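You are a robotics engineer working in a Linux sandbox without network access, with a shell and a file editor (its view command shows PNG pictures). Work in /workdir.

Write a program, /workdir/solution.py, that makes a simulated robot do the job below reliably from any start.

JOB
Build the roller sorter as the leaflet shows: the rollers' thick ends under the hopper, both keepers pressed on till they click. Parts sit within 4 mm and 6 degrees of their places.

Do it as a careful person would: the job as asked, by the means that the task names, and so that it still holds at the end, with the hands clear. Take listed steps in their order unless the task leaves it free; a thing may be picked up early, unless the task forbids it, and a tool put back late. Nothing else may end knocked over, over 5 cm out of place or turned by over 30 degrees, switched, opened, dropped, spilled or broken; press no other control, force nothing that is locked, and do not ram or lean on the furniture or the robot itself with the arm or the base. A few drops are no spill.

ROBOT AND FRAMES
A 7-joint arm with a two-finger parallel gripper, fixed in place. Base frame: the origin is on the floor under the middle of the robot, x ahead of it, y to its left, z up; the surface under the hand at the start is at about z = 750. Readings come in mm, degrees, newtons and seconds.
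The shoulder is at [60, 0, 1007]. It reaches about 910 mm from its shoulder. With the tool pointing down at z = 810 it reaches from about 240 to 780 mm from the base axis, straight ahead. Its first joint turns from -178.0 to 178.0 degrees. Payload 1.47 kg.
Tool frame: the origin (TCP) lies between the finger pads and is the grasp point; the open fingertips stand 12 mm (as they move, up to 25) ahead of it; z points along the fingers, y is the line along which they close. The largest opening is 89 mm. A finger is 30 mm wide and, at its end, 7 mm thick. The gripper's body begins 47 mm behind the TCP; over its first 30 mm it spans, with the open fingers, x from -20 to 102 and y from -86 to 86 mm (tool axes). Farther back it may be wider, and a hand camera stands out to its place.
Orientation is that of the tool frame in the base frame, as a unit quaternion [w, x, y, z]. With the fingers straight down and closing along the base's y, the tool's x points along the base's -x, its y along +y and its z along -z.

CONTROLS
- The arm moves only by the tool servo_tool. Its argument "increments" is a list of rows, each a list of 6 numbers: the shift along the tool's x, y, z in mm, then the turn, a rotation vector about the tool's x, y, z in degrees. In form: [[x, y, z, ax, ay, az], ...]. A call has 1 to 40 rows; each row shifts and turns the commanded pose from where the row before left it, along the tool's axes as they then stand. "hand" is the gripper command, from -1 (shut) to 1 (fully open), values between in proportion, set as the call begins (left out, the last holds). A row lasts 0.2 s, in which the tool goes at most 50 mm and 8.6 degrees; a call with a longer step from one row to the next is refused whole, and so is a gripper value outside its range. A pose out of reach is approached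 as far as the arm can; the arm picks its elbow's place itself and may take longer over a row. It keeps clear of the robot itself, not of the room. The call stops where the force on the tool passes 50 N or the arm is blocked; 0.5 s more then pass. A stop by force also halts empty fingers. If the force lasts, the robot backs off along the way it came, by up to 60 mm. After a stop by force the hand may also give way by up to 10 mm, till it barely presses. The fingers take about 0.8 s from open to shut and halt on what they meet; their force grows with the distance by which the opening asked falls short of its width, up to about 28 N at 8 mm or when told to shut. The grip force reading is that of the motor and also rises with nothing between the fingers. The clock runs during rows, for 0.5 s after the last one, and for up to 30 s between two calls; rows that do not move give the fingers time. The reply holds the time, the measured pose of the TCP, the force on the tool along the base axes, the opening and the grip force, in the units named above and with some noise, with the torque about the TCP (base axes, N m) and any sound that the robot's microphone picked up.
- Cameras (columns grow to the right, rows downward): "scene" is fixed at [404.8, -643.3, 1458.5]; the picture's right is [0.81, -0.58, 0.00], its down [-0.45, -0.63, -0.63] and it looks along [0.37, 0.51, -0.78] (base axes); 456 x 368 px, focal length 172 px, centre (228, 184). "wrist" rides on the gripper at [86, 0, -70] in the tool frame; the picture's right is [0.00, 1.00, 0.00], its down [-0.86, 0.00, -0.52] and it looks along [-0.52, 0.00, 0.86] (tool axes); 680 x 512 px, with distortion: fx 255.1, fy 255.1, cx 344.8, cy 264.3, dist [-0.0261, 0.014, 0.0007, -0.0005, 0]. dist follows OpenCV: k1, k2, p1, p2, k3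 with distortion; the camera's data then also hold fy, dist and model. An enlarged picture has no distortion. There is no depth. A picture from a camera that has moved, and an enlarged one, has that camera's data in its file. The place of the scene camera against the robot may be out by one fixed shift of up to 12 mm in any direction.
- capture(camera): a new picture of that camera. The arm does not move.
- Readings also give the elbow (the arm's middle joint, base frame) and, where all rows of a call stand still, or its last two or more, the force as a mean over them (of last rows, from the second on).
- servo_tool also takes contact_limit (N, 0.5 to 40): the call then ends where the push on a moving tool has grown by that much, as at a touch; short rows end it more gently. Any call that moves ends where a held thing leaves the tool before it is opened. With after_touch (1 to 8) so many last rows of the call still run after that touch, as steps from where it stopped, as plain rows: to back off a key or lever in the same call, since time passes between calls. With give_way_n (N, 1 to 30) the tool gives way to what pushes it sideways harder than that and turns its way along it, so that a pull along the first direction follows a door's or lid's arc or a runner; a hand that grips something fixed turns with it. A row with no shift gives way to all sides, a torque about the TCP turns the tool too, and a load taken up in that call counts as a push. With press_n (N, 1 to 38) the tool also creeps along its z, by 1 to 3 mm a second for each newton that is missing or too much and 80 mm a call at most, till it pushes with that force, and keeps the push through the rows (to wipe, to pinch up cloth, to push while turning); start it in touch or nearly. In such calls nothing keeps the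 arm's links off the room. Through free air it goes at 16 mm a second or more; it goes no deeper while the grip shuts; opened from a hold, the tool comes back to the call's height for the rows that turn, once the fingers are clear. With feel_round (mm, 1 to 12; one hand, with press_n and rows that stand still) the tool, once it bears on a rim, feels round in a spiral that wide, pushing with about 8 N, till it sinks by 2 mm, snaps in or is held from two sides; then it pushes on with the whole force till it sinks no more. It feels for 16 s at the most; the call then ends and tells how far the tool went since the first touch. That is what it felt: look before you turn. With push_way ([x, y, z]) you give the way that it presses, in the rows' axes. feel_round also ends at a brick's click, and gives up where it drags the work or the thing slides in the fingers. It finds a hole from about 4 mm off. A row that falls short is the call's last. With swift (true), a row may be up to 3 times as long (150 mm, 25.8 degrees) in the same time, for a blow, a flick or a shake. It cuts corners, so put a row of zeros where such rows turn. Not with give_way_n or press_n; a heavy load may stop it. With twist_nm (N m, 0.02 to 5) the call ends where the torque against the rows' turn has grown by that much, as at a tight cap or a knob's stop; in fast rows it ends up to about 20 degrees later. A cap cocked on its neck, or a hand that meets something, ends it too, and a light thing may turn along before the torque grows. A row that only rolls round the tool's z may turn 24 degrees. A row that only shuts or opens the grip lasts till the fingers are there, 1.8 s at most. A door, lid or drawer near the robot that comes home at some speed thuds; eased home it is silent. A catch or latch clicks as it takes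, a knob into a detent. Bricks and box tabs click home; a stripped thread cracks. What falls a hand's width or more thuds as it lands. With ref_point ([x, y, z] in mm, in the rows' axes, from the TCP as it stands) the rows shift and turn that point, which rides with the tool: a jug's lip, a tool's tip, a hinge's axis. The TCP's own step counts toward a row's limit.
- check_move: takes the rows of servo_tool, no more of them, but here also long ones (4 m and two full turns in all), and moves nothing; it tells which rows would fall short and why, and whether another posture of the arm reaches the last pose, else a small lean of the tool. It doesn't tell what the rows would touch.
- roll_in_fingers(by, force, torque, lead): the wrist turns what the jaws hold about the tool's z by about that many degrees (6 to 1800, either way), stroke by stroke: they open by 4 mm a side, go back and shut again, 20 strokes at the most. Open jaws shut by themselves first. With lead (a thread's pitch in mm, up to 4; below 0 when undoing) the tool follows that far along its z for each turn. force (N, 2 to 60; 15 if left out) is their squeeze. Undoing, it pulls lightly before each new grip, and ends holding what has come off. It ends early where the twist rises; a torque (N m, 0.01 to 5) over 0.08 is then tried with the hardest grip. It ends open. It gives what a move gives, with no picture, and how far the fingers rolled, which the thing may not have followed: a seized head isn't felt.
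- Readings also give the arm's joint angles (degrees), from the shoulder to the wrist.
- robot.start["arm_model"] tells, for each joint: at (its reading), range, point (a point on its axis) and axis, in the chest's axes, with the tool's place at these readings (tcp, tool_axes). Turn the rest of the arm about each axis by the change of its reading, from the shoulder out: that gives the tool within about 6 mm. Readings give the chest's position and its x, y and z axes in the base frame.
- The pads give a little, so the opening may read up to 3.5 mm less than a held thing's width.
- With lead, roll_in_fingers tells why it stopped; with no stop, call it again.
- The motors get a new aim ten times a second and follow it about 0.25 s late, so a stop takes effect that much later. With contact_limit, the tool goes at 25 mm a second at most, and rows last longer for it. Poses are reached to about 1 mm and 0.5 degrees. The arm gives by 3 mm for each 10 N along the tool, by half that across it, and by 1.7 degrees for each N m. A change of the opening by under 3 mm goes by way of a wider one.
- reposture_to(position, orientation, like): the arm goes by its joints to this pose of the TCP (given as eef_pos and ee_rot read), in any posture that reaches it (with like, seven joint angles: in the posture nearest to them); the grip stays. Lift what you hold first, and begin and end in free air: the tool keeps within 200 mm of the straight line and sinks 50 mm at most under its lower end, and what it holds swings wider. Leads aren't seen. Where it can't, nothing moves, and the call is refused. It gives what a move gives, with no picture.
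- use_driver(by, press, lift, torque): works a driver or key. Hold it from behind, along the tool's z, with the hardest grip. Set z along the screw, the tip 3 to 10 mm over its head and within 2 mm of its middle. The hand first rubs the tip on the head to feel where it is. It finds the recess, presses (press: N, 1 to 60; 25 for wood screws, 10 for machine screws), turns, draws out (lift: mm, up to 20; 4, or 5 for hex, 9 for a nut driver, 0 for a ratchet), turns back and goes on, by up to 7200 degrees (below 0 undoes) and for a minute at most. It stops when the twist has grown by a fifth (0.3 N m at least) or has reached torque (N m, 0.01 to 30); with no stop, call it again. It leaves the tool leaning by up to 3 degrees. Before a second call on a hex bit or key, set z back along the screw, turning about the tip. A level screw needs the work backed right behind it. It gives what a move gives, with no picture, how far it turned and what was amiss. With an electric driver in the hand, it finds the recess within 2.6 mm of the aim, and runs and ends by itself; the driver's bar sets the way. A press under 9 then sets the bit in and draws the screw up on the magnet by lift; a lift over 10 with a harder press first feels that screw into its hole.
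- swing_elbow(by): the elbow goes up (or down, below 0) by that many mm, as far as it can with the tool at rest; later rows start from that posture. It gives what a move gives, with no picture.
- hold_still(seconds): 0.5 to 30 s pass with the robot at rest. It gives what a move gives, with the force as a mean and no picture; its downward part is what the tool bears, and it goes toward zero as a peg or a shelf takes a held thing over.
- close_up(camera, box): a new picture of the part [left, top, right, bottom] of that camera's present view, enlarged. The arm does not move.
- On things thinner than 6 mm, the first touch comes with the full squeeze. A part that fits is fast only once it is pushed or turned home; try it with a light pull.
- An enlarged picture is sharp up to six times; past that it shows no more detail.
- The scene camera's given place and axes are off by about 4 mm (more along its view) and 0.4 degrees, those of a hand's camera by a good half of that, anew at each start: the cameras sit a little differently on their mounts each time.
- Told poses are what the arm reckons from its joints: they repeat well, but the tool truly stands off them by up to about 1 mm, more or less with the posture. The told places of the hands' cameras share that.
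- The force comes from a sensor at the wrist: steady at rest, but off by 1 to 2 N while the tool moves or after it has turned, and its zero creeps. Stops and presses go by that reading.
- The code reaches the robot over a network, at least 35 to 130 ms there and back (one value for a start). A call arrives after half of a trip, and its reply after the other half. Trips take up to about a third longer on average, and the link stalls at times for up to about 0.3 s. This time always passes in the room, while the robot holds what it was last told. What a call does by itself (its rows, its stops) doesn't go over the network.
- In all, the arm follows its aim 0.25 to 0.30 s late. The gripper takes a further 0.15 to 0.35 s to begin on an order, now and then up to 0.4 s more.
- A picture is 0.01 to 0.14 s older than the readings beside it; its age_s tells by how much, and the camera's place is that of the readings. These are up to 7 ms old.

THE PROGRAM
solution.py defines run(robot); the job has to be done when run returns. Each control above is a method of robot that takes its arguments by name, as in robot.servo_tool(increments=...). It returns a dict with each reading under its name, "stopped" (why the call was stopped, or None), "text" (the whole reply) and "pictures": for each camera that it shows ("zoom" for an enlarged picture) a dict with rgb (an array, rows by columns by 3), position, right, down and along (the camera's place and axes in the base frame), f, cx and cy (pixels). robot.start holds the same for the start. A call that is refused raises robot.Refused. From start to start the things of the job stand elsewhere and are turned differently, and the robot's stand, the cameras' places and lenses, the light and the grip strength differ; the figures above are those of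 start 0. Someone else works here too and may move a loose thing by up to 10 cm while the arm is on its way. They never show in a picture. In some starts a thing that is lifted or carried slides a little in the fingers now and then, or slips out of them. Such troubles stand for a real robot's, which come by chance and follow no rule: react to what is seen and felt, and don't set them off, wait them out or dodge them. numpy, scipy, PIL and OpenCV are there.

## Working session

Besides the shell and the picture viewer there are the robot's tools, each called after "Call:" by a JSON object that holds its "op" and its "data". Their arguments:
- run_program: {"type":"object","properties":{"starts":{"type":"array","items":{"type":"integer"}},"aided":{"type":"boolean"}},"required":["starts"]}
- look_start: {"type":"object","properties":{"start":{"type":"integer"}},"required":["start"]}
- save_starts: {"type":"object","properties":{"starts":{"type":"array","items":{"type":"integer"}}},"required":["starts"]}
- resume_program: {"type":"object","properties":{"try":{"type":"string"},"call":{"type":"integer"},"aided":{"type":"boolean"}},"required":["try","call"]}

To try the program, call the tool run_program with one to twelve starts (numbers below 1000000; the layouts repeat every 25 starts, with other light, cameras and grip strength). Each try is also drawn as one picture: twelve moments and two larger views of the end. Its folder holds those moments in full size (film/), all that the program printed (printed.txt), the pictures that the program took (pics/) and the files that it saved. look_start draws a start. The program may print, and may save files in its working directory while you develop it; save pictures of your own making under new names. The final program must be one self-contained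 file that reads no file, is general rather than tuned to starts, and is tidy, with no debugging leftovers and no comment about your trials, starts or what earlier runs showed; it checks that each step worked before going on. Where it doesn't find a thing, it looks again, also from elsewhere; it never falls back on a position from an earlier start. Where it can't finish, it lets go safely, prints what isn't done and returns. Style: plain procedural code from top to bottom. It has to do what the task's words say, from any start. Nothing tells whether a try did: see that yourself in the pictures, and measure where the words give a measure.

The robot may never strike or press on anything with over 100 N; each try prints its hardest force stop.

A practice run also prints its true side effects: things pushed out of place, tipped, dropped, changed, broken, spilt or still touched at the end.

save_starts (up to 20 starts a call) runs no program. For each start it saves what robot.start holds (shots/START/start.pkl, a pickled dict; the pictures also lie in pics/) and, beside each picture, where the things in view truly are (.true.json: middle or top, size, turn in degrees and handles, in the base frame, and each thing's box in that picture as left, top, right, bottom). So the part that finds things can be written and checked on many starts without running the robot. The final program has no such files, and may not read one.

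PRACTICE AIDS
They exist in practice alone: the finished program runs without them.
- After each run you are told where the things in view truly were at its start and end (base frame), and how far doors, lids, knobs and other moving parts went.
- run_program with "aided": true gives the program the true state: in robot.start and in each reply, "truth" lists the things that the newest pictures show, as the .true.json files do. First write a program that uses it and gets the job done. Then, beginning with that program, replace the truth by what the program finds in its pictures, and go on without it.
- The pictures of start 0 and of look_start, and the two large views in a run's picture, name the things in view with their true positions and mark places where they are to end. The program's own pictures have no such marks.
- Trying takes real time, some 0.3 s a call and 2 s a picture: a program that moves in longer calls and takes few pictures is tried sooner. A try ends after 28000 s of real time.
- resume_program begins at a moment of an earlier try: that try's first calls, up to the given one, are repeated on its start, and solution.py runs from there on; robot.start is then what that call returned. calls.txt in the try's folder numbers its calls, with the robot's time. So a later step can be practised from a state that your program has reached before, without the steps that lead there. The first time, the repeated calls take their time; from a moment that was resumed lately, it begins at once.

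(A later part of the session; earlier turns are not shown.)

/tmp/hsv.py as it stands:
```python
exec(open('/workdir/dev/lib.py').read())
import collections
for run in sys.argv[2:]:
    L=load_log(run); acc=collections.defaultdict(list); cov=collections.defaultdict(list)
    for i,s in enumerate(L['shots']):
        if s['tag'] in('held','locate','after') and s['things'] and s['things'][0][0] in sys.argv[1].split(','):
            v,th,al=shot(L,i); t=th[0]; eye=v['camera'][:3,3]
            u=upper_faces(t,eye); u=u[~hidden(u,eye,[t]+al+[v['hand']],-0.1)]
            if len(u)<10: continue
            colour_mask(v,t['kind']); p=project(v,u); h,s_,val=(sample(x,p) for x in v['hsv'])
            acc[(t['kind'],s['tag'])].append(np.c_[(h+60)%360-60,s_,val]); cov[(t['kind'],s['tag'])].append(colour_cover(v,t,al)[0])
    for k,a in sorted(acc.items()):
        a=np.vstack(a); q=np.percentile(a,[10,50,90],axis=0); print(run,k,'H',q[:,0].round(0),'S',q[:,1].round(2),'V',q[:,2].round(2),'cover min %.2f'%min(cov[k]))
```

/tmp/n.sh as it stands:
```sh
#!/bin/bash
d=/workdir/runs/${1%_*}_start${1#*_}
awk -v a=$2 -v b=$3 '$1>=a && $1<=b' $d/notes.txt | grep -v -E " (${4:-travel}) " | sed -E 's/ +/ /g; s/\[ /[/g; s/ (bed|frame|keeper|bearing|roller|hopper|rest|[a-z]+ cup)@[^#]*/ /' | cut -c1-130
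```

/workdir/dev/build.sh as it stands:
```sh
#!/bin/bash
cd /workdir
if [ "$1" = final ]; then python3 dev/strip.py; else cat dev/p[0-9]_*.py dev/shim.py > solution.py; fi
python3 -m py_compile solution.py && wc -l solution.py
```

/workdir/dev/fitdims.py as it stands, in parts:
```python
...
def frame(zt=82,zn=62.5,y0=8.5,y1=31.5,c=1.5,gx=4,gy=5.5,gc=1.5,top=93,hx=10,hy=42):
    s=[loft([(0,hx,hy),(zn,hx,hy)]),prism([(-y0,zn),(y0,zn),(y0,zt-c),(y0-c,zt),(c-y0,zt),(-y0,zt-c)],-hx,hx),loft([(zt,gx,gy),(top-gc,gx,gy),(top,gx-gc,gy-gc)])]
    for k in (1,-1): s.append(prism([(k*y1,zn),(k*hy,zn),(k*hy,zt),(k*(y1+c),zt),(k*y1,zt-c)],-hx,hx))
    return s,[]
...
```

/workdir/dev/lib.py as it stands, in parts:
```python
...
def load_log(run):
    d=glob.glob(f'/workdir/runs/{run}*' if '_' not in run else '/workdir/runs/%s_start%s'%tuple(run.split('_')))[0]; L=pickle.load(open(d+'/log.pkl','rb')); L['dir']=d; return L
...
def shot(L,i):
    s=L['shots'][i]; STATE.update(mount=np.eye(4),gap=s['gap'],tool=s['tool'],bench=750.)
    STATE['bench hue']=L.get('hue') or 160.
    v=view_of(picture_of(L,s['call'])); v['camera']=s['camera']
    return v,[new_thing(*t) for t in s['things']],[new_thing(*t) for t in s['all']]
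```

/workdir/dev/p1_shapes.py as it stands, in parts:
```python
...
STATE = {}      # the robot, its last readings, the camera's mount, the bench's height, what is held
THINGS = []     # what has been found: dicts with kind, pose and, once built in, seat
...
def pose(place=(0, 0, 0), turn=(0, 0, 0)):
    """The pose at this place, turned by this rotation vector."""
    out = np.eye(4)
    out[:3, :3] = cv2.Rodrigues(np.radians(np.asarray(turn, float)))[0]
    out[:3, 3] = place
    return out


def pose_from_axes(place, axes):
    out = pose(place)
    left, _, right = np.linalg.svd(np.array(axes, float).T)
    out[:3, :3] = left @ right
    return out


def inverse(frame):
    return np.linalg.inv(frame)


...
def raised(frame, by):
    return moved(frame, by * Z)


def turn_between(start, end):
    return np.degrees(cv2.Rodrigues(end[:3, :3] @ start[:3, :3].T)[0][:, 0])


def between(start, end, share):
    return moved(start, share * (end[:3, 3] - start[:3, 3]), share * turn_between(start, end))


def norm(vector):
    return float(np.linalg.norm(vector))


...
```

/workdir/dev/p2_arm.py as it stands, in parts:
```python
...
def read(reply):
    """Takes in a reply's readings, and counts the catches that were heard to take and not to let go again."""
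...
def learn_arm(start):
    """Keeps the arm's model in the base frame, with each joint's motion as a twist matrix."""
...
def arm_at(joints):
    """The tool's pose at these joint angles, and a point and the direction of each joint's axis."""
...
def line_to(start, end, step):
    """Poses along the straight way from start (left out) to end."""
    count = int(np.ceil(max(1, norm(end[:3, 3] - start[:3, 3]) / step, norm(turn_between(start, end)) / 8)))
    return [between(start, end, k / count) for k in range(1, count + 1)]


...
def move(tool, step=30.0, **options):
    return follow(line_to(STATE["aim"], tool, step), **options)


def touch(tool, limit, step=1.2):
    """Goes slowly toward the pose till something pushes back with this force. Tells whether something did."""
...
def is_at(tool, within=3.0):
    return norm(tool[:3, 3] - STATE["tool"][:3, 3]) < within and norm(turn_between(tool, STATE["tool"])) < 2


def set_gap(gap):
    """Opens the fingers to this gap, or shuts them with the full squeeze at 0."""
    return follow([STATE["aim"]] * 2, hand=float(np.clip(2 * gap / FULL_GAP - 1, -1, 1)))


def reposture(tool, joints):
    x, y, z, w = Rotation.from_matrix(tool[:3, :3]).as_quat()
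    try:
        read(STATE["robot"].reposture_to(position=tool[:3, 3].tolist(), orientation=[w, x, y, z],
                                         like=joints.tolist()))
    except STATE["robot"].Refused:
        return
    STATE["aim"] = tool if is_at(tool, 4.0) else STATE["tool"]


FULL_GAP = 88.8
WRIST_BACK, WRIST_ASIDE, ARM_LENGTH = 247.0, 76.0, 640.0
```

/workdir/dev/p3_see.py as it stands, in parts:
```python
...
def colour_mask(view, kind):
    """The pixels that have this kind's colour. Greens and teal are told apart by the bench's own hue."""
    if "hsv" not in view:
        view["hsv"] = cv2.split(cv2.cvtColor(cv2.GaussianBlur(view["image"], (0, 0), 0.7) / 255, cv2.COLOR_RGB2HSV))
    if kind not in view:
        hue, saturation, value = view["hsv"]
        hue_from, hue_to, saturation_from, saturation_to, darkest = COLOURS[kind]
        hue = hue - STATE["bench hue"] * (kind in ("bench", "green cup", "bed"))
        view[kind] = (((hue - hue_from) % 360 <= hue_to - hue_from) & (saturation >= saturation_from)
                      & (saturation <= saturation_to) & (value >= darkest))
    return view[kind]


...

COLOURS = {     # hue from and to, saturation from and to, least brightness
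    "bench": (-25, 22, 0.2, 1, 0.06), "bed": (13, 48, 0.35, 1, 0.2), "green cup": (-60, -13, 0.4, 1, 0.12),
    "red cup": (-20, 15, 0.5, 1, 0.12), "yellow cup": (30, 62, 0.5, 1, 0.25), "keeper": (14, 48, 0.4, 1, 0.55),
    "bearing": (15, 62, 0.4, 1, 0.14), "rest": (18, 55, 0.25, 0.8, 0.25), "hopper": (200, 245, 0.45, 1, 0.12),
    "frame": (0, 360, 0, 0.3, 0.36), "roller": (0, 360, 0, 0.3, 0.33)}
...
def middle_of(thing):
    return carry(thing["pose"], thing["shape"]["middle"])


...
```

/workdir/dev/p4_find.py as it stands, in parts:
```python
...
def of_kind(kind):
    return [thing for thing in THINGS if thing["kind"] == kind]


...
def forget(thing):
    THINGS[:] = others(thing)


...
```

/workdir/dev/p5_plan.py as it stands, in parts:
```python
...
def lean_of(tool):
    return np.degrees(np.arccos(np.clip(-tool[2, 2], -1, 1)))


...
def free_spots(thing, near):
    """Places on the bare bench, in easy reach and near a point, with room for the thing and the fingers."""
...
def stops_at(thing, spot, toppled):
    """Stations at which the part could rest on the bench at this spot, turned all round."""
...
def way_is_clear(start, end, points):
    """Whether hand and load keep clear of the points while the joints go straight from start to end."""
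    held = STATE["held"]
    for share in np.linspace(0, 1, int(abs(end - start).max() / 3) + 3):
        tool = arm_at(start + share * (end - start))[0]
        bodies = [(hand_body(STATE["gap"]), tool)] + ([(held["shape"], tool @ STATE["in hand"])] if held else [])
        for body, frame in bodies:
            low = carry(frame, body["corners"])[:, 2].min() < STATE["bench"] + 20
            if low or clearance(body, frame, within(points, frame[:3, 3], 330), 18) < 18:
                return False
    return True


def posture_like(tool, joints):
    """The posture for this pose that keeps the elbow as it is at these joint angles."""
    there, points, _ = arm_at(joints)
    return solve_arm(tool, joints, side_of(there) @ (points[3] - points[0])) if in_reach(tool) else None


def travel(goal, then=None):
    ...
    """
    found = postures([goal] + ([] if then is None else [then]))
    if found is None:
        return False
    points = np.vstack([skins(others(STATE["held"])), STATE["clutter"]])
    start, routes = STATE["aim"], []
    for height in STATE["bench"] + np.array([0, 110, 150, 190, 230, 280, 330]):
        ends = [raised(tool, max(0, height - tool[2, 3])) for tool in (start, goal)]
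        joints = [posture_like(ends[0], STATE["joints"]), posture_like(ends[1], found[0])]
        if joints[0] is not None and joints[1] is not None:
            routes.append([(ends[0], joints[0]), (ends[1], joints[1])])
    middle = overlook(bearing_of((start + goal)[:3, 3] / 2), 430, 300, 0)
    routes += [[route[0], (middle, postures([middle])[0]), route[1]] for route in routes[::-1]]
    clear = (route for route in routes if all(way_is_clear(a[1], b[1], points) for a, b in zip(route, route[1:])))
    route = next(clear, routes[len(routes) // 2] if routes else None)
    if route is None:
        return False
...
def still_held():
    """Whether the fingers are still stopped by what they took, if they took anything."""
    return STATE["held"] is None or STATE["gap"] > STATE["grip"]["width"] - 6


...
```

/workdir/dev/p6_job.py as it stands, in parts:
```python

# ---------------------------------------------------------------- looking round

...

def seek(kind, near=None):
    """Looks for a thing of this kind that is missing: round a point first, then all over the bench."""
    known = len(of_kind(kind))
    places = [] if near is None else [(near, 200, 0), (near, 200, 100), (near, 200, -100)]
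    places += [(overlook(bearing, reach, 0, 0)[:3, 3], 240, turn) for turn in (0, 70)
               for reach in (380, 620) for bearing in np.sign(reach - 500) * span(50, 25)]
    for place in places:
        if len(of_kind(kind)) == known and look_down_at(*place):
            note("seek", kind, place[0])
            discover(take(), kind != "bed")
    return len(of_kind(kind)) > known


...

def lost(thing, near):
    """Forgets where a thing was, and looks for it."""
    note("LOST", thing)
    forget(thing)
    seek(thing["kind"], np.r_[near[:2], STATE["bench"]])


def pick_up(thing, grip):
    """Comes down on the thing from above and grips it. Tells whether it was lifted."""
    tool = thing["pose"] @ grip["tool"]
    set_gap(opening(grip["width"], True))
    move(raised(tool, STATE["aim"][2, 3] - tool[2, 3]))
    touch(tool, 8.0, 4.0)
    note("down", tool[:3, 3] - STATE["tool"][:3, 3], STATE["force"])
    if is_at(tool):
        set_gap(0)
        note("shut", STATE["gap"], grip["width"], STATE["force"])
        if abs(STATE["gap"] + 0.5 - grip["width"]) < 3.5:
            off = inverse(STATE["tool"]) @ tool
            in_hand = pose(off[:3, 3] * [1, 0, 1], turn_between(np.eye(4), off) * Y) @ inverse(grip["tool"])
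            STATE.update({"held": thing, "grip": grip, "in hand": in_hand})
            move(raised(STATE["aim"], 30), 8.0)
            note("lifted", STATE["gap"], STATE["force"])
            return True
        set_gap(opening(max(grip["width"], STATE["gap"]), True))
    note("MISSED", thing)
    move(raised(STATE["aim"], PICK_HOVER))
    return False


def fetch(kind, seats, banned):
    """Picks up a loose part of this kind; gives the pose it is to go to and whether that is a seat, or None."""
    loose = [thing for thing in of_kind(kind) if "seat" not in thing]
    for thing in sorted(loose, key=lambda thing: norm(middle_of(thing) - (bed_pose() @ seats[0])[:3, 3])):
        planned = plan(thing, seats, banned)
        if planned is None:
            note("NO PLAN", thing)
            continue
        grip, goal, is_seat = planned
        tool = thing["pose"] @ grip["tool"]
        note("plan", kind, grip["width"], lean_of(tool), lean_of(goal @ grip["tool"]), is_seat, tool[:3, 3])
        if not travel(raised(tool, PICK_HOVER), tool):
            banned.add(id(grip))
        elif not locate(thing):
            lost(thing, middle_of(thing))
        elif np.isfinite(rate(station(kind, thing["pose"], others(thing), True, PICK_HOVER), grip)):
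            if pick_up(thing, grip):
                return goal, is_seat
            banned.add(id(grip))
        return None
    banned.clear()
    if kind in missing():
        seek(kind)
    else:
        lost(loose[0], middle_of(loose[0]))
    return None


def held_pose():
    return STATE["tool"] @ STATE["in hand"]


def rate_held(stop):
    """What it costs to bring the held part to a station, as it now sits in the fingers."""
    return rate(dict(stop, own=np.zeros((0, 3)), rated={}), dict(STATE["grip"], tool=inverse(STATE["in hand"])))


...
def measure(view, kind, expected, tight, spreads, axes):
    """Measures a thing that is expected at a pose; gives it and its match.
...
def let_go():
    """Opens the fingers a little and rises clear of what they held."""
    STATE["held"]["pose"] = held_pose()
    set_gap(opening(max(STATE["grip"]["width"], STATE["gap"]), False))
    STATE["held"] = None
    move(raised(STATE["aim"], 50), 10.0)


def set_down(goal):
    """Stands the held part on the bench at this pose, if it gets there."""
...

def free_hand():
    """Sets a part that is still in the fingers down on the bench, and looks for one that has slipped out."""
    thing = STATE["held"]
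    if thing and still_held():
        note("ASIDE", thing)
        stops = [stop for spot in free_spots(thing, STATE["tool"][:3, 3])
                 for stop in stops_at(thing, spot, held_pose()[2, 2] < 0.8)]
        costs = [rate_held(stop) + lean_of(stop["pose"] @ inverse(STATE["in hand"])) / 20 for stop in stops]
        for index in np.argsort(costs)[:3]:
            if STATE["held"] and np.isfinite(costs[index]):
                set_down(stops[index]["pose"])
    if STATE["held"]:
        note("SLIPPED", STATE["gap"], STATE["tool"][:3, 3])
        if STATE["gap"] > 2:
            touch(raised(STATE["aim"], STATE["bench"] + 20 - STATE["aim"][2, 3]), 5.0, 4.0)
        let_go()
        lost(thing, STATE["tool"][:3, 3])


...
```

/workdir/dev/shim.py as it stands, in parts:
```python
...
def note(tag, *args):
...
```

```bash
cd /workdir; tail -n 32 runs/013_start154/notes.txt | cut -c1-150 | head -14; python3 - <<'E'
import pickle
L=pickle.load(open('runs/013_start154/log.pkl','rb'))
for i in range(416,422):
    n,k,r=L['replies'][i]; print(i+1,n,r.get('eef_pos'),r.get('joint angles'),r.get('stopped'))
E
/tmp/n.sh 013_154 122 182 "xx"
```

```text
397 travel 2 825.04 839.35 [ 39.86  42.7   -1.19  90.25 -53.71  83.18 136.32]
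399 locate 0.16 keeper@[591.9 164.1 757.9]y-55.1 #141
399 LOST keeper@[590.  170.  761.9]y-135.7
399 travel 2 839.35 951.93 [17.73 20.14  0.02 93.35 -0.01 66.51  0.01]
400 seek keeper [590.   170.   751.93]
402 found keeper 0.81 0.00 keeper@[592.7 163.8 758.8]y107.8 #142
402 plan keeper 84 0.10 0.28 True [592.71 163.79 773.79]
402 travel 2 951.93 838.79 [ 17.04  24.93   0.02 105.9   -0.01  49.07  89.32]
404 locate 0.93 keeper@[592.4 163.3 757.9]y107.8 #143
407 down [-0.07  0.29  0.62] [-0.1 -0.2 -0.2]
408 shut 84.00 84 [0.1 0.  0.1]
409 lifted 84.00 [ 0.2 -0.1 -0.4]
409 travel 2 941.93 941.93 [ -6.31  -4.45  -0.01 126.36   0.04  57.65  -3.98]
413 sorter 0.83 bed@[608.1 -52.5 818.8]y-2.3 #144
417 servo_tool [590.2, 170.0, 823.1] [17.3, 26.3, 0.6, 106.6, -0.4, 47.0, 0.4] None
418 close_up None None None
419 servo_tool [599.9, 174.5, 776.6] [17.7, 74.5, 0.6, 30.3, -0.5, 110.4, 0.3] None
420 servo_tool [599.0, 174.5, 774.8] [17.8, 78.1, 0.8, 24.0, -0.7, 113.5, 0.4] stopped in row 7: the force on the tool changed by as much as was asked; the commanded pose now lies on the row's line, as far along as the tool got
421 servo_tool [598.3, 174.2, 774.4] [17.8, 78.9, 0.8, 22.7, -0.7, 114.3, 0.4] None
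422 servo_tool [596.9, 173.9, 824.1] [17.9, 75.6, 0.5, 20.5, -0.5, 119.3, 0.4] None
123 locate 0.97 #58
126 down [0.41 0.32 0.49] [-0.3 -0.1 0.1]
127 shut 19.90 20 [-0.4 -0.4 0.6]
128 lifted 19.90 [-0.1 -0.1 -3.2]
128 travel 2 901.93 901.93 [-4.94 42.68 0.01 66.33 -0.13 70.96 87.4 ]
130 STOPPED reposture_to the held thing left the tool; the commanded pose is now the measured one [0.7, 0.5, 0.9]
130 SLIPPED 0.00 [720.1 -57.7 901. ]
132 LOST 
132 travel 2 951.76 951.93 [-4.97 47.26 0.03 50.39 -0.02 82.34 0.01]
133 seek frame [719.6 -56.9 751.93]
134 travel 2 951.93 951.93 [-6.22 41.26 0.03 60.52 -0.02 78.21 98.77]
135 seek frame [719.6 -56.9 751.93]
136 travel 2 951.93 951.93 [-3.73 41.26 0.02 60.53 -0.02 78.21 -98.75]
137 seek frame [719.6 -56.9 751.93]
139 found frame 0.36 0.53 #59
139 travel 2 951.93 991.93 [50. -12.37 -0.02 125.94 -0.01 66.43 0.01]
140 seek frame [304.16 291.22 751.93]
141 travel 2 991.93 991.93 [25. -12.37 -0.02 125.94 -0.01 66.43 0.01]
143 seek frame [404.3 160.72 751.93]
144 travel 2 991.80 991.93 [-0. -12.37 -0.02 125.94 -0.01 66.43 0.01]
145 seek frame [439.9 0.12 751.93]
146 travel 2 991.93 991.93 [-25. -12.37 -0.02 125.94 -0.01 66.43 0.01]
147 seek frame [404.3 -160.47 751.93]
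148 travel 2 991.93 991.93 [-50. -12.37 -0.02 125.94 -0.01 66.43 0.01]
149 seek frame [304.16 -290.97 751.93]
150 travel 2 991.93 991.93 [-50.03 38.67 0.03 58.26 -0.02 83.06 0.01]
151 seek frame [458.43 -474.82 751.93]
152 travel 2 991.93 991.93 [-25.03 38.67 0.03 58.26 -0.02 83.06 0.01]
153 seek frame [621.81 -261.9 751.93]
155 found frame 0.39 0.24 #60
155 travel 2 991.93 991.93 [-0.03 38.67 0.03 58.26 -0.02 83.06 0.01]
156 seek frame [679.9 0.12 751.93]
157 travel 2 991.93 991.93 [24.97 38.67 0.03 58.26 -0.02 83.06 0.01]
158 seek frame [621.81 262.15 751.93]
160 found frame 0.98 0.00 #61
160 plan frame 20 0.14 0.04 True [641.08 182.75 827.97]
160 travel 2 991.93 892.97 [17.41 30.73 0.02 87.25 -0.01 62.15 52.04]
162 locate 0.95 #62
165 down [0.1 -0.55 0.3 ] [0. -0.2 0. ]
166 shut 19.90 20 [-0.3 -0.2 0.5]
167 lifted 19.90 [0. 0.2 -3.5]
167 travel 2 901.93 901.93 [-4.88 42.67 0.01 66.34 -0.17 70.95 87.47]
169 STOPPED reposture_to the held thing left the tool; the commanded pose is now the measured one [0.3, -3.4, -0.1]
169 SLIPPED 0.00 [651. 165.4 902.4]
171 LOST 
171 travel 2 952.60 951.93 [15.98 32.55 0.02 74.64 -0.01 72.81 0.01]
172 seek frame [649.7 169.4 751.93]
174 found frame 0.97 0.00 #63
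174 plan frame 84 0.09 0.00 False [597.74 120.02 768.91]
174 travel 2 951.93 833.91 [12.53 24.42 0.02 107.55 0.01 48.12 -42.9 ]
176 locate 0.98 #64
179 down [0.33 -0.59 -0.28] [-0.3 0. -0.1]
180 shut 84.00 84 [0.8 0.3 1.7]
181 lifted 84.00 [-0.4 -0.1 -3. ]
181 travel 2 799.29 820.90 [20.23 26.65 0.01 106.5 -0.05 46.87 -46.31]
```

```bash
cd /workdir; cat > /tmp/r.py <<'E'
import pickle,sys
L=pickle.load(open('/workdir/runs/%s_start%s/log.pkl'%tuple(sys.argv[1].split('_')),'rb'))
for i in range(int(sys.argv[2])-1,int(sys.argv[3])):
    n,k,r=L['replies'][i]
    if 'eef_pos' in r: print(i+1,n[:6],len(k.get('increments',[])),r['time'],r['eef_pos'],r['grip_width'],r['contact_force'],r.get('heard',''),(r.get('stopped') or '')[:50])
    elif len(sys.argv)>4: print(i+1,n,[(t['name'],t['centre'],t['yaw'],t['size']) for t in r.get('truth',[]) if sys.argv[4] in t['name']])
E
python3 /tmp/r.py 013_154 127 133 frame; python3 /tmp/r.py 013_154 159 174 frame;  python3 /tmp/r.py 013_154 229 240; echo; python3 /tmp/r.py 013_155 122 130 frame; python3 /tmp/r.py 013_155 220 228 ;  /tmp/n.sh 013_155 222 262
```

```text
127 servo_ 2 207.6 [606.7, 227.7, 829.3] 19.9 [-0.4, -0.4, 0.6]  
128 servo_ 4 209.1 [606.5, 228.3, 858.7] 19.9 [-0.1, -0.1, -3.2]  
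129 servo_ 2 210.4 [606.2, 228.0, 902.1] 19.9 [-0.1, -0.1, -3.6]  
130 repost 0 212.5 [720.1, -57.7, 901.0] 0.0 [0.7, 0.5, 0.9]  the held thing left the tool; the commanded pose i
131 servo_ 2 214.2 [719.5, -57.0, 901.5] 24.9 [0.9, 0.6, 0.9]  
132 servo_ 5 215.9 [719.6, -56.9, 951.5] 24.9 [1.1, 0.4, 0.8]  
133 repost 0 218.6 [734.6, -57.6, 951.5] 24.9 [-0.1, -0.1, 0.0]  
159 capture [('end frame', [642.0, 181.0, 796.0], -125.0, [20.0, 84.0, 93.0]), ('end frame', [496.0, -49.0, 805.0], 178.0, [20.0, 84.0, 93.0])]
160 close_up [('end frame', [642.0, 181.0, 796.0], -125.0, [20.0, 84.0, 93.0]), ('end frame', [496.0, -49.0, 805.0], 178.0, [20.0, 84.0, 93.0])]
161 repost 0 264.9 [641.0, 183.7, 892.8] 24.9 [-0.1, -0.2, 0.4]  
162 close_up [('end frame', [642.0, 181.0, 796.0], -125.0, [20.0, 84.0, 93.0]), ('end frame', [496.0, -49.0, 805.0], 178.0, [20.0, 84.0, 93.0])]
163 servo_ 2 266.9 [641.1, 183.5, 892.8] 31.9 [0.0, -0.3, 0.2]  
164 servo_ 1 267.8 [641.1, 183.5, 892.8] 31.9 [0.1, -0.1, 0.2]  
165 servo_ 17 271.9 [641.3, 183.2, 828.1] 31.9 [0.0, -0.2, 0.0]  
166 servo_ 2 273.4 [641.3, 183.1, 828.4] 19.9 [-0.3, -0.2, 0.5]  
167 servo_ 4 275.0 [641.3, 183.4, 858.4] 19.9 [0.0, 0.2, -3.5]  
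168 servo_ 2 276.2 [641.3, 183.0, 902.2] 14.4 [0.5, 0.0, -0.3]  
169 repost 0 277.2 [651.0, 165.4, 902.4] 0.0 [0.3, -3.4, -0.1]  the held thing left the tool; the commanded pose i
170 servo_ 2 279.7 [653.9, 154.5, 901.9] 24.9 [0.0, 0.1, 0.0]  
171 servo_ 5 281.4 [649.7, 169.4, 952.6] 24.9 [0.0, 0.3, -0.2]  
172 repost 0 283.5 [664.2, 173.8, 952.0] 24.9 [0.0, 0.1, -0.2]  
173 capture [('end frame', [610.0, 135.0, 760.0], -109.0, [20.0, 84.0, 93.0]), ('end frame', [496.0, -49.0, 805.0], 178.0, [20.0, 84.0, 93.0])]
174 close_up [('end frame', [610.0, 135.0, 760.0], -109.0, [20.0, 84.0, 93.0]), ('end frame', [496.0, -49.0, 805.0], 178.0, [20.0, 84.0, 93.0])]
229 servo_ 2 390.6 [541.6, 72.8, 844.5] 43.5 [0.1, -0.1, 0.4]  
230 servo_ 1 391.5 [542.2, 71.9, 844.6] 43.5 [0.1, 0.0, 0.0]  
231 servo_ 17 395.6 [543.2, 72.4, 777.6] 43.5 [0.1, 0.0, 0.2]  
232 servo_ 2 397.0 [543.0, 71.9, 778.4] 31.9 [-0.1, 0.1, -0.2]  
233 servo_ 4 399.7 [541.7, 72.3, 807.4] 0.0 [0.1, 0.1, -0.1]  stopped in row 4: the held thing left the tool; th
234 servo_ 2 401.6 [541.7, 72.2, 807.4] 36.9 [0.0, 0.1, -0.1]  
235 servo_ 5 403.2 [541.8, 72.7, 857.6] 36.9 [0.1, 0.2, -0.3]  
236 repost 0 405.9 [556.0, 74.5, 951.3] 36.9 [-1.1, -0.3, -1.0]  
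239 repost 0 412.6 [525.3, 70.5, 843.0] 36.9 [0.3, 0.1, 0.1]  

122 servo_ 1 198.0 [657.1, 269.5, 891.6] 32.3 [-0.2, 0.5, 0.6]  
123 servo_ 17 202.1 [657.3, 269.0, 826.4] 32.3 [0.1, -0.1, -0.7]  
124 servo_ 2 203.7 [656.9, 268.8, 827.1] 19.8 [0.5, -0.2, -0.2]  
125 servo_ 4 205.2 [657.1, 269.2, 856.3] 19.8 [0.0, -0.4, -3.6]  
126 servo_ 2 206.5 [657.7, 269.3, 900.6] 0.0 [0.2, 0.2, -0.6]  
127 servo_ 2 208.4 [657.2, 268.6, 900.6] 25.0 [0.2, 0.3, -0.7]  
128 servo_ 5 210.1 [657.2, 269.5, 950.5] 25.0 [-0.1, -0.4, -0.5]  
129 repost 0 211.1 [670.4, 275.3, 949.5] 25.0 [0.6, -0.1, -0.4]  
130 capture [('end frame', [649.0, 260.0, 796.0], -69.0, [20.0, 84.0, 93.0]), ('end frame', [418.0, -78.0, 805.0], -113.0, [20.0, 84.0, 93.0])]
220 servo_ 17 334.3 [403.2, 350.9, 777.5] 43.5 [0.4, 0.0, 0.1]  
221 servo_ 2 335.8 [402.9, 351.1, 777.7] 32.0 [0.3, 0.2, 0.0]  
222 servo_ 4 337.2 [403.1, 351.0, 807.7] 32.0 [0.4, -0.2, -0.9]  
223 servo_ 4 339.2 [402.6, 350.3, 900.5] 32.0 [0.3, -0.2, -0.7]  
224 repost 0 342.0 [486.4, 162.3, 899.7] 0.0 [-1.2, 0.1, 1.4]  the held thing left the tool; the commanded pose i
225 servo_ 2 343.7 [486.5, 162.7, 899.8] 36.8 [-0.7, 0.2, 1.8]  
226 servo_ 5 345.4 [486.2, 161.9, 950.4] 36.8 [-0.8, 0.2, 1.5]  
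227 repost 0 346.8 [500.0, 167.0, 950.4] 36.8 [-0.7, 0.2, 1.6]  
222 lifted 32.00 [0.4 -0.2 -0.9]
224 STOPPED reposture_to the held thing left the tool; the commanded pose is now the measured one [-1.2, 0.1, 1.4]
224 SLIPPED 0.00 [486.4 162.3 899.7]
226 LOST 
227 seek bearing [486.2 161.9 750.25]
229 found bearing 0.97 0.00 #98
229 plan bearing 32 0.01 0.30 True [454.69 264.32 776.51]
231 locate 1.00 #99
234 down [-0.18 -0.58 0.57] [-0.2 0.3 0.2]
235 shut 32.00 32 [-0.4 0.4 0.2]
236 lifted 32.00 [-0.6 -0.1 -0.9]
240 sorter 0.86 #100
241 held 0.99 [-0.42 -0.16 -0.27] [-0.01 -0.12 0.03] #101
241 seat 0.97 #102
241 off [0.72 -0.49 44.03] [0.17 0.01 0.08]
243 held 0.99 [-0.2 -0.34 -0.06] [-0.02 -0.04 0.03] #103
243 seat 0.99 #104
243 off [0.46 -0.03 23.89] [0.22 0.04 0.05]
245 lowered -0.22 [-0.9 -0.4 0.3] 0
246 held 1.00 [-0.17 -0.33 -0.18] [-0.04 -0.02 0.04] #105
246 seat 1.00 #106
246 off [0.57 -0.39 0.32] [0.15 0.22 0.08]
249 after 0.99 [-0.57 0.67 -0.86] [-0.04 -0.03 -0.19] #107
249 STEP bearing (112, -20, 70)
249 plan bearing 28 45.00 45.00 False [774.5 357.17 782.09]
251 locate 0.99 #108
254 down [-0.05 -0.32 0.02] [0. -0.1 -0.3]
255 shut 28.20 28 [0.1 0. 0. ]
256 lifted 28.20 [-0.4 0. -1.4]
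258 REFUSED reposture_to it found no way there; nothing moved
258 ASIDE 
261 held 0.89 [0.34 -0.13 0.34] [-0.08 0.17 0.08] #109
```

```bash
cd /workdir; grep -n -B3 -A6 REFUSED runs/013_start155/notes.txt | cut -c1-150; python3 - <<'E'
import pickle,glob
for f in sorted(glob.glob('runs/0[01][0-9]_*/log.pkl')):
    L=pickle.load(open(f,'rb')); R=L['replies']
    for i,(n,k,r) in enumerate(R):
        if 'refused' in r:
            p=next(x[2] for x in R[i-1::-1] if 'eef_pos' in x[2])
            print(f[5:18],i+1,p['eef_pos'],p['joint angles'],[round(x) for x in k['position']],[round(x) for x in k['like']],r['refused'][:50])
E
/tmp/n.sh 013_152 152 170;  /tmp/n.sh 013_154 236 252; /tmp/n.sh 013_155 326 342
```

```text
245-255 shut 28.20 28 [0.1 0.  0. ]
246-256 lifted 28.20 [-0.4  0.  -1.4]
247-256 travel 2 900.25 900.25 [   9.16   29.47    2.17   94.97   42.47   77.08 -126.22]
248:258 REFUSED reposture_to it found no way there; nothing moved
249-258 ASIDE bearing@[794.9 352.2 759.7]y164.1
250-258 travel 2 900.25 900.25 [   3.     39.07    1.7    79.94   42.21   80.4  -121.75]
251-261 held 0.89 [ 0.34 -0.13  0.34] [-0.08  0.17  0.08] bearing@[620.3 220.1 809.9]y-68.8 #109
252-263 lowered -0.21 [ 0.3 -0.4  0.4] 0
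253-265 plan bearing 32 0.00 0.29 True [620.  220.  777.8]
254-265 travel 2 860.25 860.25 [21.45 31.26 -0.02 92.01  0.01 56.73 -0.01]
008_start126/ 50 [645.2, -491.1, 940.8] [-25.6, 60.5, -7.9, 41.6, -39.3, 70.1, -93.1] [446, -189, 1050] [-26, -10, 0, 114, 0, 76, 0] it found no way there; nothing moved
009_start151/ 48 [645.4, -490.3, 941.9] [-25.4, 60.5, -8.2, 41.3, -38.8, 70.3, -93.5] [446, -189, 1051] [-26, -10, 0, 113, 0, 76, 0] it found no way there; nothing moved
013_start155/ 258 [774.8, 357.4, 900.2] [38.6, 55.6, -10.5, 59.1, -38.7, 41.5, 74.6] [550, 252, 900] [9, 29, 2, 95, 42, 77, -126] it found no way there; nothing moved
155 locate 0.99 #72
158 down [-0.59 0.09 0.67] [0.2 -0.1 0.1]
159 shut 0.00 32 [0.4 -0.2 0.1]
160 MISSED 
161 plan bearing 32 0.00 0.27 True [559.61 320.59 780.07]
163 locate 0.00 #73
163 LOST 
164 seek bearing [559.61 320.59 750.92]
166 found bearing 0.90 0.00 #74
166 plan bearing 32 0.00 0.27 True [426.56 353.93 787.18]
168 locate 0.98 #75
236 seek bearing [541.8 72.7 751.93]
238 found bearing 0.95 0.00 #78
238 plan bearing 32 0.06 0.23 True [526.01 70.76 778.54]
240 locate 0.98 #79
243 down [0.11 -0.1 0.76] [0. -0.2 -0.1]
244 shut 0.00 32 [0.3 -0.1 0.3]
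245 MISSED 
246 plan bearing 32 0.01 0.23 True [525.91 70.7 780.96]
248 locate 0.00 #80
248 LOST 
249 seek bearing [525.91 70.7 751.93]
251 found bearing 0.95 0.00 #81
251 plan bearing 32 0.10 0.23 True [586.54 54.31 780.19]
327 after 0.95 [-0.4 0.74 0.69] [0.09 -0.05 -0.03] #136
327 STEP keeper (-112, 0, 90)
327 plan keeper 84 0.02 0.74 True [694.04 -78.65 771.36]
329 locate 0.93 #137
332 down [-0.23 -0.22 -0.42] [-0.2 0. 0.1]
333 shut 0.00 84 [-0.6 1.1 5. ]
334 MISSED 
335 plan keeper 84 0.02 0.74 True [694.16 -77.42 768.38]
337 locate 0.00 #138
337 LOST 
338 seek keeper [694.16 -77.42 750.25]
340 found keeper 0.88 0.00 #139
340 plan keeper 84 0.21 0.74 True [750.05 -58.24 772.68]
342 locate 0.97 #140
```

```bash
cd /workdir; export OMP_NUM_THREADS=1; cat > /tmp/t9.py <<'E'
exec(open('/workdir/dev/lib.py').read())
for run in ['009_151','013_155','013_152','013_154','009_150','009_153']:
    L=load_log(run); learn_arm(L['start']); R=L['replies']; rows=[]
    for i,(n,k,r) in enumerate(R):
        if n=='reposture_to':
            p=next((x[2] for x in R[i-1::-1] if 'eef_pos' in x[2]),L['start']) if i else L['start']
            a,b=np.array(p['joint angles']),np.array(k['like']); P=np.array([arm_at(a+s*(b-a))[0][:3,3] for s in np.linspace(0,1,21)])
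            d=P[-1]-P[0]; dev=np.linalg.norm(np.cross(P-P[0],d),axis=1).max()/max(norm(d),1)
            rows.append((round(min(P[0,2],P[-1,2])-P[:,2].min()),round(dev),round(abs(b-a).max()),'refused' in r, np.abs(np.array(r.get('joint angles',b))-b).max().round()))
    print(run,'refused',[r for r in rows if r[3]],'max sink ok',sorted(r[0] for r in rows if not r[3])[-3:],'dev',sorted(r[1] for r in rows if not r[3])[-3:],'jointdiff',sorted(r[4] for r in rows)[-3:])
E
python3 /tmp/t9.py
```

```text
009_151 refused [(0, 34, 93, True, np.float64(0.0))] max sink ok [7, 8, 15] dev [118, 132, 161] jointdiff [np.float64(9.0), np.float64(9.0), np.float64(9.0)]
013_155 refused [(59, 93, 201, True, np.float64(0.0))] max sink ok [17, 20, 62] dev [83, 84, 85] jointdiff [np.float64(9.0), np.float64(9.0), np.float64(14.0)]
013_152 refused [] max sink ok [22, 26, 30] dev [75, 91, 98] jointdiff [np.float64(4.0), np.float64(4.0), np.float64(5.0)]
013_154 refused [] max sink ok [13, 30, 63] dev [67, 83, 94] jointdiff [np.float64(7.0), np.float64(9.0), np.float64(32.0)]
009_150 refused [] max sink ok [0, 0, 27] dev [59, 65, 71] jointdiff [np.float64(6.0), np.float64(6.0), np.float64(7.0)]
009_153 refused [] max sink ok [2, 44, 74] dev [81, 119, 123] jointdiff [np.float64(5.0), np.float64(6.0), np.float64(7.0)]
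```

```bash
cd /workdir; cat > /tmp/ed.py <<'E'
class F:
    def __init__(s,n):
        import glob; s.p=glob.glob('/workdir/dev/p%d_*.py'%n)[0]; s.s=open(s.p).read()
    def rep(s,a,b):
        assert s.s.count(a)==1,(s.s.count(a),a); s.s=s.s.replace(a,b); open(s.p,'w').write(s.s)
    def cut(s,a,b,new):
        i=s.s.index(a); j=s.s.index(b,i); s.s=s.s[:i]+new+s.s[j:]; open(s.p,'w').write(s.s)
E
python3 - <<'E'
exec(open('/tmp/ed.py').read())
f=F(3)
f.cut('''        hue_from, hue_to, saturation_from, saturation_to, darkest = COLOURS[kind]''','''    return view[kind]''','''        hue = hue - STATE["bench hue"] * (kind in ("bench", "green cup", "bed"))
        view[kind] = np.any([((hue - first) % 360 <= last - first) & (saturation >= least) & (saturation <= most)
                             & (value >= darkest) for first, last, least, most, darkest in COLOURS[kind]], axis=0)
''')
f.cut('COLOURS = {','\n\n# ---','''COLOURS = {     # ranges of hue from and to, saturation from and to, least brightness
    "bench": [(-25, 22, 0.2, 1, 0.06)], "bed": [(13, 48, 0.35, 1, 0.2)], "green cup": [(-60, -13, 0.4, 1, 0.12)],
    "red cup": [(-20, 15, 0.5, 1, 0.12)], "yellow cup": [(30, 62, 0.5, 1, 0.25)], "bearing": [(15, 62, 0.4, 1, 0.14)],
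    "keeper": [(14, 48, 0.4, 1, 0.6), (14, 30, 0.5, 1, 0.15)], "rest": [(18, 55, 0.25, 0.8, 0.25)],
    "hopper": [(200, 245, 0.45, 1, 0.12)], "frame": [(0, 360, 0, 0.3, 0.36)], "roller": [(0, 360, 0, 0.3, 0.33)]}
''')
f=F(2)
f.cut('def reposture(tool, joints):','FULL_GAP =','''def reposture(tool, joints, halvings=2):
    """Goes to the pose by the joints; where the robot finds no way there, in two halves."""
    x, y, z, w = Rotation.from_matrix(tool[:3, :3]).as_quat()
    try:
        read(STATE["robot"].reposture_to(position=tool[:3, 3].tolist(), orientation=[w, x, y, z],
                                         like=joints.tolist()))
        STATE["aim"] = tool if is_at(tool, 4.0) else STATE["tool"]
    except STATE["robot"].Refused:
        halfway = (STATE["joints"] + joints) / 2
        for leg in [(arm_at(halfway)[0], halfway), (tool, joints)] if halvings else []:
            reposture(*leg, halvings - 1)


''')
f=F(5)
f.cut('''    held = STATE["held"]
    for share in''','''        bodies = [''','''    held = STATE["held"]
    tools = [arm_at(joints)[0] for joints in np.linspace(start, end, int(abs(end - start).max() / 3) + 3)]
    if min(tool[2, 3] for tool in tools) < min(tools[0][2, 3], tools[-1][2, 3]) - 45:
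        return False
    for tool in tools:
''')
f.rep('''        joints = [posture_like(ends[0], STATE["joints"]), posture_like(ends[1], found[0])]''',
'''        joints = [STATE["joints"] if height <= start[2, 3] else posture_like(ends[0], STATE["joints"]),
                  posture_like(ends[1], found[0])]''')
f.rep('STATE["grip"]["width"] - 6','STATE["grip"]["width"] - 4')
f=F(6)
f.cut('def seek(kind, near=None):','    places += [(overlook','''def seek(kind, *near):
    """Looks for a thing of this kind that is missing: round these points first, then all over the bench."""
    known = len(of_kind(kind))
    places = [(np.r_[point[:2], STATE["bench"]], 200, turn) for turn in (0, 100, -100) for point in near]
''')
f.cut('def lost(thing, near):','def pick_up','''def lost(thing, *near):
    """Forgets where a thing was, and looks for it there and round these further points."""
    note("LOST", thing)
    forget(thing)
    seek(thing["kind"], middle_of(thing), *near)


''')
f.rep('''        set_gap(0)
        note("shut"''','''        set_gap(grip["width"] - 14)
        note("shut"''')
f.rep('''            move(raised(STATE["aim"], 30), 8.0)
''','''            move(raised(STATE["aim"], 30), 8.0, hand=-1.0)
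''')
f.rep('''            lost(thing, middle_of(thing))
        elif''','''            banned.clear()
            lost(thing)
        elif''')
f.rep('lost(loose[0], middle_of(loose[0]))','lost(loose[0])')
f.rep('''            lost(thing, middle_of(thing))
            return False''','''            lost(thing)
            return False''')
f.cut('def free_hand():','# -------','''def free_hand(origin):
    """Sets a part that is still in the fingers down, or looks for one that has slipped out since it left the origin."""
    thing = STATE["held"]
    if not still_held():
        set_gap(0)
        STATE["grip"] = dict(STATE["grip"], width=max(STATE["gap"], 8))
    if still_held():
        note("ASIDE", thing)
        stops = [stop for spot in free_spots(thing, STATE["tool"][:3, 3])
                 for stop in stops_at(thing, spot, held_pose()[2, 2] < 0.8)]
        costs = [rate_held(stop) + lean_of(stop["pose"] @ inverse(STATE["in hand"])) / 20 for stop in stops]
        for goal in [stops[index]["pose"] for index in np.argsort(costs)[:3] if np.isfinite(costs[index])] + [origin]:
            if STATE["held"]:
                set_down(goal)
    if STATE["held"]:
        note("SLIPPED", STATE["gap"], STATE["tool"][:3, 3])
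        if still_held():
            touch(raised(STATE["aim"], STATE["bench"] + 20 - STATE["aim"][2, 3]), 5.0, 4.0)
        let_go()
        way = line_to(origin, pose(STATE["tool"][:3, 3]) @ pose_from_axes((0, 0, 0), origin[:3, :3].T), 200)
        thing["pose"] = between(origin, way[0], 0.5)
        lost(thing, *[frame[:3, 3] for frame in way[1:]])


''')
E
grep -n "def fetch" -A28 dev/p6_job.py | head -5; grep -n "def build_in" -A14 dev/p6_job.py
```

```text
124:def fetch(kind, seats, banned):
125-    """Picks up a loose part of this kind; gives the pose it is to go to and whether that is a seat, or None."""
126-    loose = [thing for thing in of_kind(kind) if "seat" not in thing]
127-    for thing in sorted(loose, key=lambda thing: norm(middle_of(thing) - (bed_pose() @ seats[0])[:3, 3])):
128-        planned = plan(thing, seats, banned)
422:def build_in(kind, place):
423-    """Fetches a part of this kind and seats it at this place on the bed. Tells whether it sits there."""
424-    seats, banned = [pose(place, turn * Z) for turn in ((0,) if kind in ("roller", "hopper") else (0, 180))], set()
425-    for _ in range(14):
426-        goal, is_seat = fetch(kind, seats, banned) or (None, False)
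427-        if is_seat and seat_part(min(seats, key=lambda seat: norm(turn_between(bed_pose() @ seat, goal)))):
428-            return keepers_hold()
429-        if goal is not None and not is_seat:
430-            set_down(goal)
431-        free_hand()
432-    return False
433-
434-
435-def misplaced():
436-    """Looks at the whole sorter from above, with the hand clear; gives the parts that show out of their seats."""
```

```bash
cd /workdir; python3 - <<'E'
exec(open('/tmp/ed.py').read())
f=F(6)
f.cut('def lost(thing, *near):','def pick_up','''def lost(thing, toward=None):
    """Forgets where a thing was, and looks for it there, or on the way from there toward a point."""
    note("LOST", thing)
    forget(thing)
    way = np.zeros(3) if toward is None else toward - middle_of(thing)
    count = int(norm(way[:2]) / 250) + 1
    seek(thing["kind"], *[middle_of(thing) + way * (k + 0.5) / count for k in range(count)])


''')
f.rep('''def free_hand(origin):
    """Sets a part that is still in the fingers down, or looks for one that has slipped out since it left the origin."""
    thing = STATE["held"]
''','''def free_hand():
    """Sets a part that is still in the fingers down on the bench, or looks for one that has slipped out."""
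    thing, origin = STATE["held"], STATE["origin"]
''')
f.cut('''        way = line_to(origin''','\n\n# ----','''        thing["pose"] = origin
        lost(thing, STATE["tool"][:3, 3])
''')
f.rep('''            if pick_up(thing, grip):
                return goal''','''            STATE["origin"] = thing["pose"]
            if pick_up(thing, grip):
                return goal''')
f.rep('''        free_hand()
    return False''','''        if STATE["held"]:
            free_hand()
    return False''')
E
dev/build.sh; export OMP_NUM_THREADS=1; python3 /tmp/hsv.py keeper 009_151 013_152 013_154 013_155
cat > /tmp/t10.py <<'E'
exec(open('/workdir/dev/lib.py').read())
for run,ids in [('013_152',[134,136,138,141,145,148]),('013_154',[138,145,147])]:
    L=load_log(run); prev=None
    for i in ids:
        v,th,al=shot(L,i); THINGS[:]=al; STATE['held']=None
        s=L['shots'][i]
        if prev is None or i not in (138,147) or run=='013_154' and i==138:
            j=i if not(run=='013_154' and i==138) else 145
            prev=inverse(L['shots'][j]['tool'])@L['shots'][j]['things'][0][1]
        seen,m=measure(v,'keeper',s['tool']@prev,(0.15,0.4,0.15,0.1,0.15,0.1),[(5,1,5,0,8,0),(15,1,15,0,25,0)],s['tool'])
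        c=inverse(s['tool'])@seen['pose']@inverse(prev); print(run,i,round(m,2),c[:3,3],turn_between(np.eye(4),c))
E
python3 /tmp/t10.py
```

```text
1740 solution.py
009_151 ('keeper', 'after') H [22. 26. 36.] S [0.55 0.78 0.85] V [0.31 0.54 0.84] cover min 0.90
009_151 ('keeper', 'held') H [22. 24. 25.] S [0.49 0.8  0.87] V [0.34 0.57 0.83] cover min 0.94
009_151 ('keeper', 'locate') H [ 23.  26. 164.] S [0.57 0.77 0.83] V [0.27 0.6  0.94] cover min 0.00
013_152 ('keeper', 'held') H [21. 23. 33.] S [0.44 0.78 0.83] V [0.31 0.51 0.74] cover min 0.88
013_152 ('keeper', 'locate') H [23. 25. 33.] S [0.61 0.8  0.87] V [0.29 0.68 0.98] cover min 0.94
013_154 ('keeper', 'held') H [21. 22. 27.] S [0.56 0.78 0.82] V [0.29 0.51 0.76] cover min 0.95
013_154 ('keeper', 'locate') H [ 24.  26. 158.] S [0.51 0.77 0.87] V [0.21 0.77 0.99] cover min 0.60
013_155 ('keeper', 'after') H [24. 29. 33.] S [0.49 0.66 0.84] V [0.62 0.98 1.  ] cover min 0.95
013_155 ('keeper', 'held') H [23. 26. 29.] S [0.56 0.78 0.85] V [0.53 0.94 1.  ] cover min 0.97
013_155 ('keeper', 'locate') H [ 25.  30. 162.] S [0.51 0.64 0.85] V [0.34 0.74 0.99] cover min 0.00
013_152 134 0.94 [-0.04 -0.01  0.05] [-0.01 -0.09  0.01]
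013_152 136 0.91 [-0.05  0.01  0.07] [ 0.   -0.06 -0.01]
013_152 138 0.97 [-0.11  0.25  0.05] [-0.03 -0.05  0.02]
013_152 141 0.9 [-0.04 -0.01  0.06] [-0.02 -0.09  0.02]
013_152 145 0.0 [-0.    0.24 -0.01] [-0.03  0.01  0.03]
013_152 148 0.89 [-0.07 -0.01  0.08] [-0.   -0.03  0.01]
013_154 138 0.84 [-0.21  0.19 -0.09] [-0.06  0.05  0.04]
013_154 145 0.94 [-0.03 -0.03  0.07] [ 0.06 -0.1  -0.05]
013_154 147 0.95 [0.2  0.04 0.37] [ 0.07 -0.04 -0.06]
```

```bash
cd /workdir; export OMP_NUM_THREADS=1; python3 /tmp/hsv.py "frame,roller,hopper,red cup,green cup,yellow cup,bearing" 009_150 009_151 009_153 013_152 013_154 013_155 | awk '$NF<0.8 && $NF>0.01'; cat > /tmp/low.sh <<'E'
#!/bin/bash
for f in /workdir/runs/$1*/notes.txt; do echo $f | cut -c15-26; awk -v t=${2:-0.8} '($2=="held"||$2=="SLID"||$2=="after"||$2=="locate"||$2=="seat"||$2=="final"||$2=="sorter") && $3<t {k=$(NF-1); for(i=4;i<=NF;i++) if($i ~ /@/){split($i,a,"@");k=a[1]}; printf "%s:%s:%s:%s%s ", $1,$2,k,$3,$NF} END{print ""}' $f; done
E
chmod +x /tmp/low.sh; /tmp/low.sh 013_start155 0.85;  grep final runs/013_start15*/notes.txt | sed -E 's/ +/ /g' | awk '$3<0.8' | cut -c10-120
```

```text
009_150 ('green cup', 'after') H [ 86. 128. 141.] S [0.54 0.61 0.86] V [0.13 0.22 0.62] cover min 0.75
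009_150 ('green cup', 'held') H [ 99. 127. 132.] S [0.49 0.6  0.84] V [0.1  0.18 0.47] cover min 0.68
009_150 ('yellow cup', 'held') H [39. 44. 53.] S [0.59 0.86 0.98] V [0.22 0.35 0.66] cover min 0.65
009_151 ('frame', 'held') H [ 60.  82. 156.] S [0.02 0.04 0.16] V [0.25 0.49 0.74] cover min 0.78
009_151 ('green cup', 'after') H [ 72. 129. 141.] S [0.51 0.62 0.81] V [0.12 0.22 0.56] cover min 0.73
009_151 ('green cup', 'held') H [107. 126. 137.] S [0.47 0.58 0.82] V [0.11 0.21 0.38] cover min 0.70
009_151 ('yellow cup', 'after') H [39. 46. 74.] S [0.57 0.87 0.98] V [0.21 0.4  0.87] cover min 0.78
009_153 ('green cup', 'held') H [126. 131. 150.] S [0.5  0.69 0.82] V [0.11 0.25 0.41] cover min 0.75
009_153 ('yellow cup', 'held') H [38. 45. 54.] S [0.39 0.83 0.98] V [0.24 0.41 0.68] cover min 0.79
013_154 ('bearing', 'held') H [33. 36. 41.] S [0.29 0.7  0.77] V [0.24 0.4  0.59] cover min 0.79
013_154 ('green cup', 'held') H [123. 131. 142.] S [0.45 0.68 0.82] V [0.11 0.26 0.39] cover min 0.79
013_154 ('yellow cup', 'held') H [38. 45. 50.] S [0.46 0.82 0.97] V [0.23 0.38 0.59] cover min 0.75
013_start155
87:sorter:bed:0.78#38 108:sorter:bed:0.79#47 143:sorter:bed:0.81#59 165:sorter:bed:0.83#68 205:sorter:bed:0.84#89 278:sorter:bed:0.81#111 318:sorter:bed:0.81#129 319:seat:bed:0.80#131 321:seat:bed:0.83#133 324:seat:bed:0.67#135 337:locate:keeper:0.00#138 352:sorter:bed:0.74#141 369:sorter:bed:0.76#148 386:sorter:bed:0.77#155 387:seat:bed:0.78#157 389:seat:bed:0.77#159 392:seat:bed:0.82#161 398:sorter:bed:0.74#163 399:final:roller:0.81#164 399:final:cup:0.79#165 399:final:keeper:0.73#167 399:final:roller:0.80#168 
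start152/notes.txt:601 final 0.73 [-0.61 0.65 -0.04] roller@[491.2 -74.4 833.5]y22.2 #217
start152/notes.txt:601 final 0.56 [-0.58 0.07 0.02] bearing@[ 394. -116. 830.]y23.0 #220
start152/notes.txt:601 final 0.76 [-0.51 0.19 0.06] bearing@[ 409.7 -152.8 830.1]y22.9 #222
start155/notes.txt:399 final 0.79 [ 0.22 -0.95 0. ] yellow cup@[488. 82.6 778.6]y-113.7 #165
start155/notes.txt:399 final 0.73 [-0.17 -0.41 0.34] keeper@[507.6 128.1 845.8]y-113.5 #167
```

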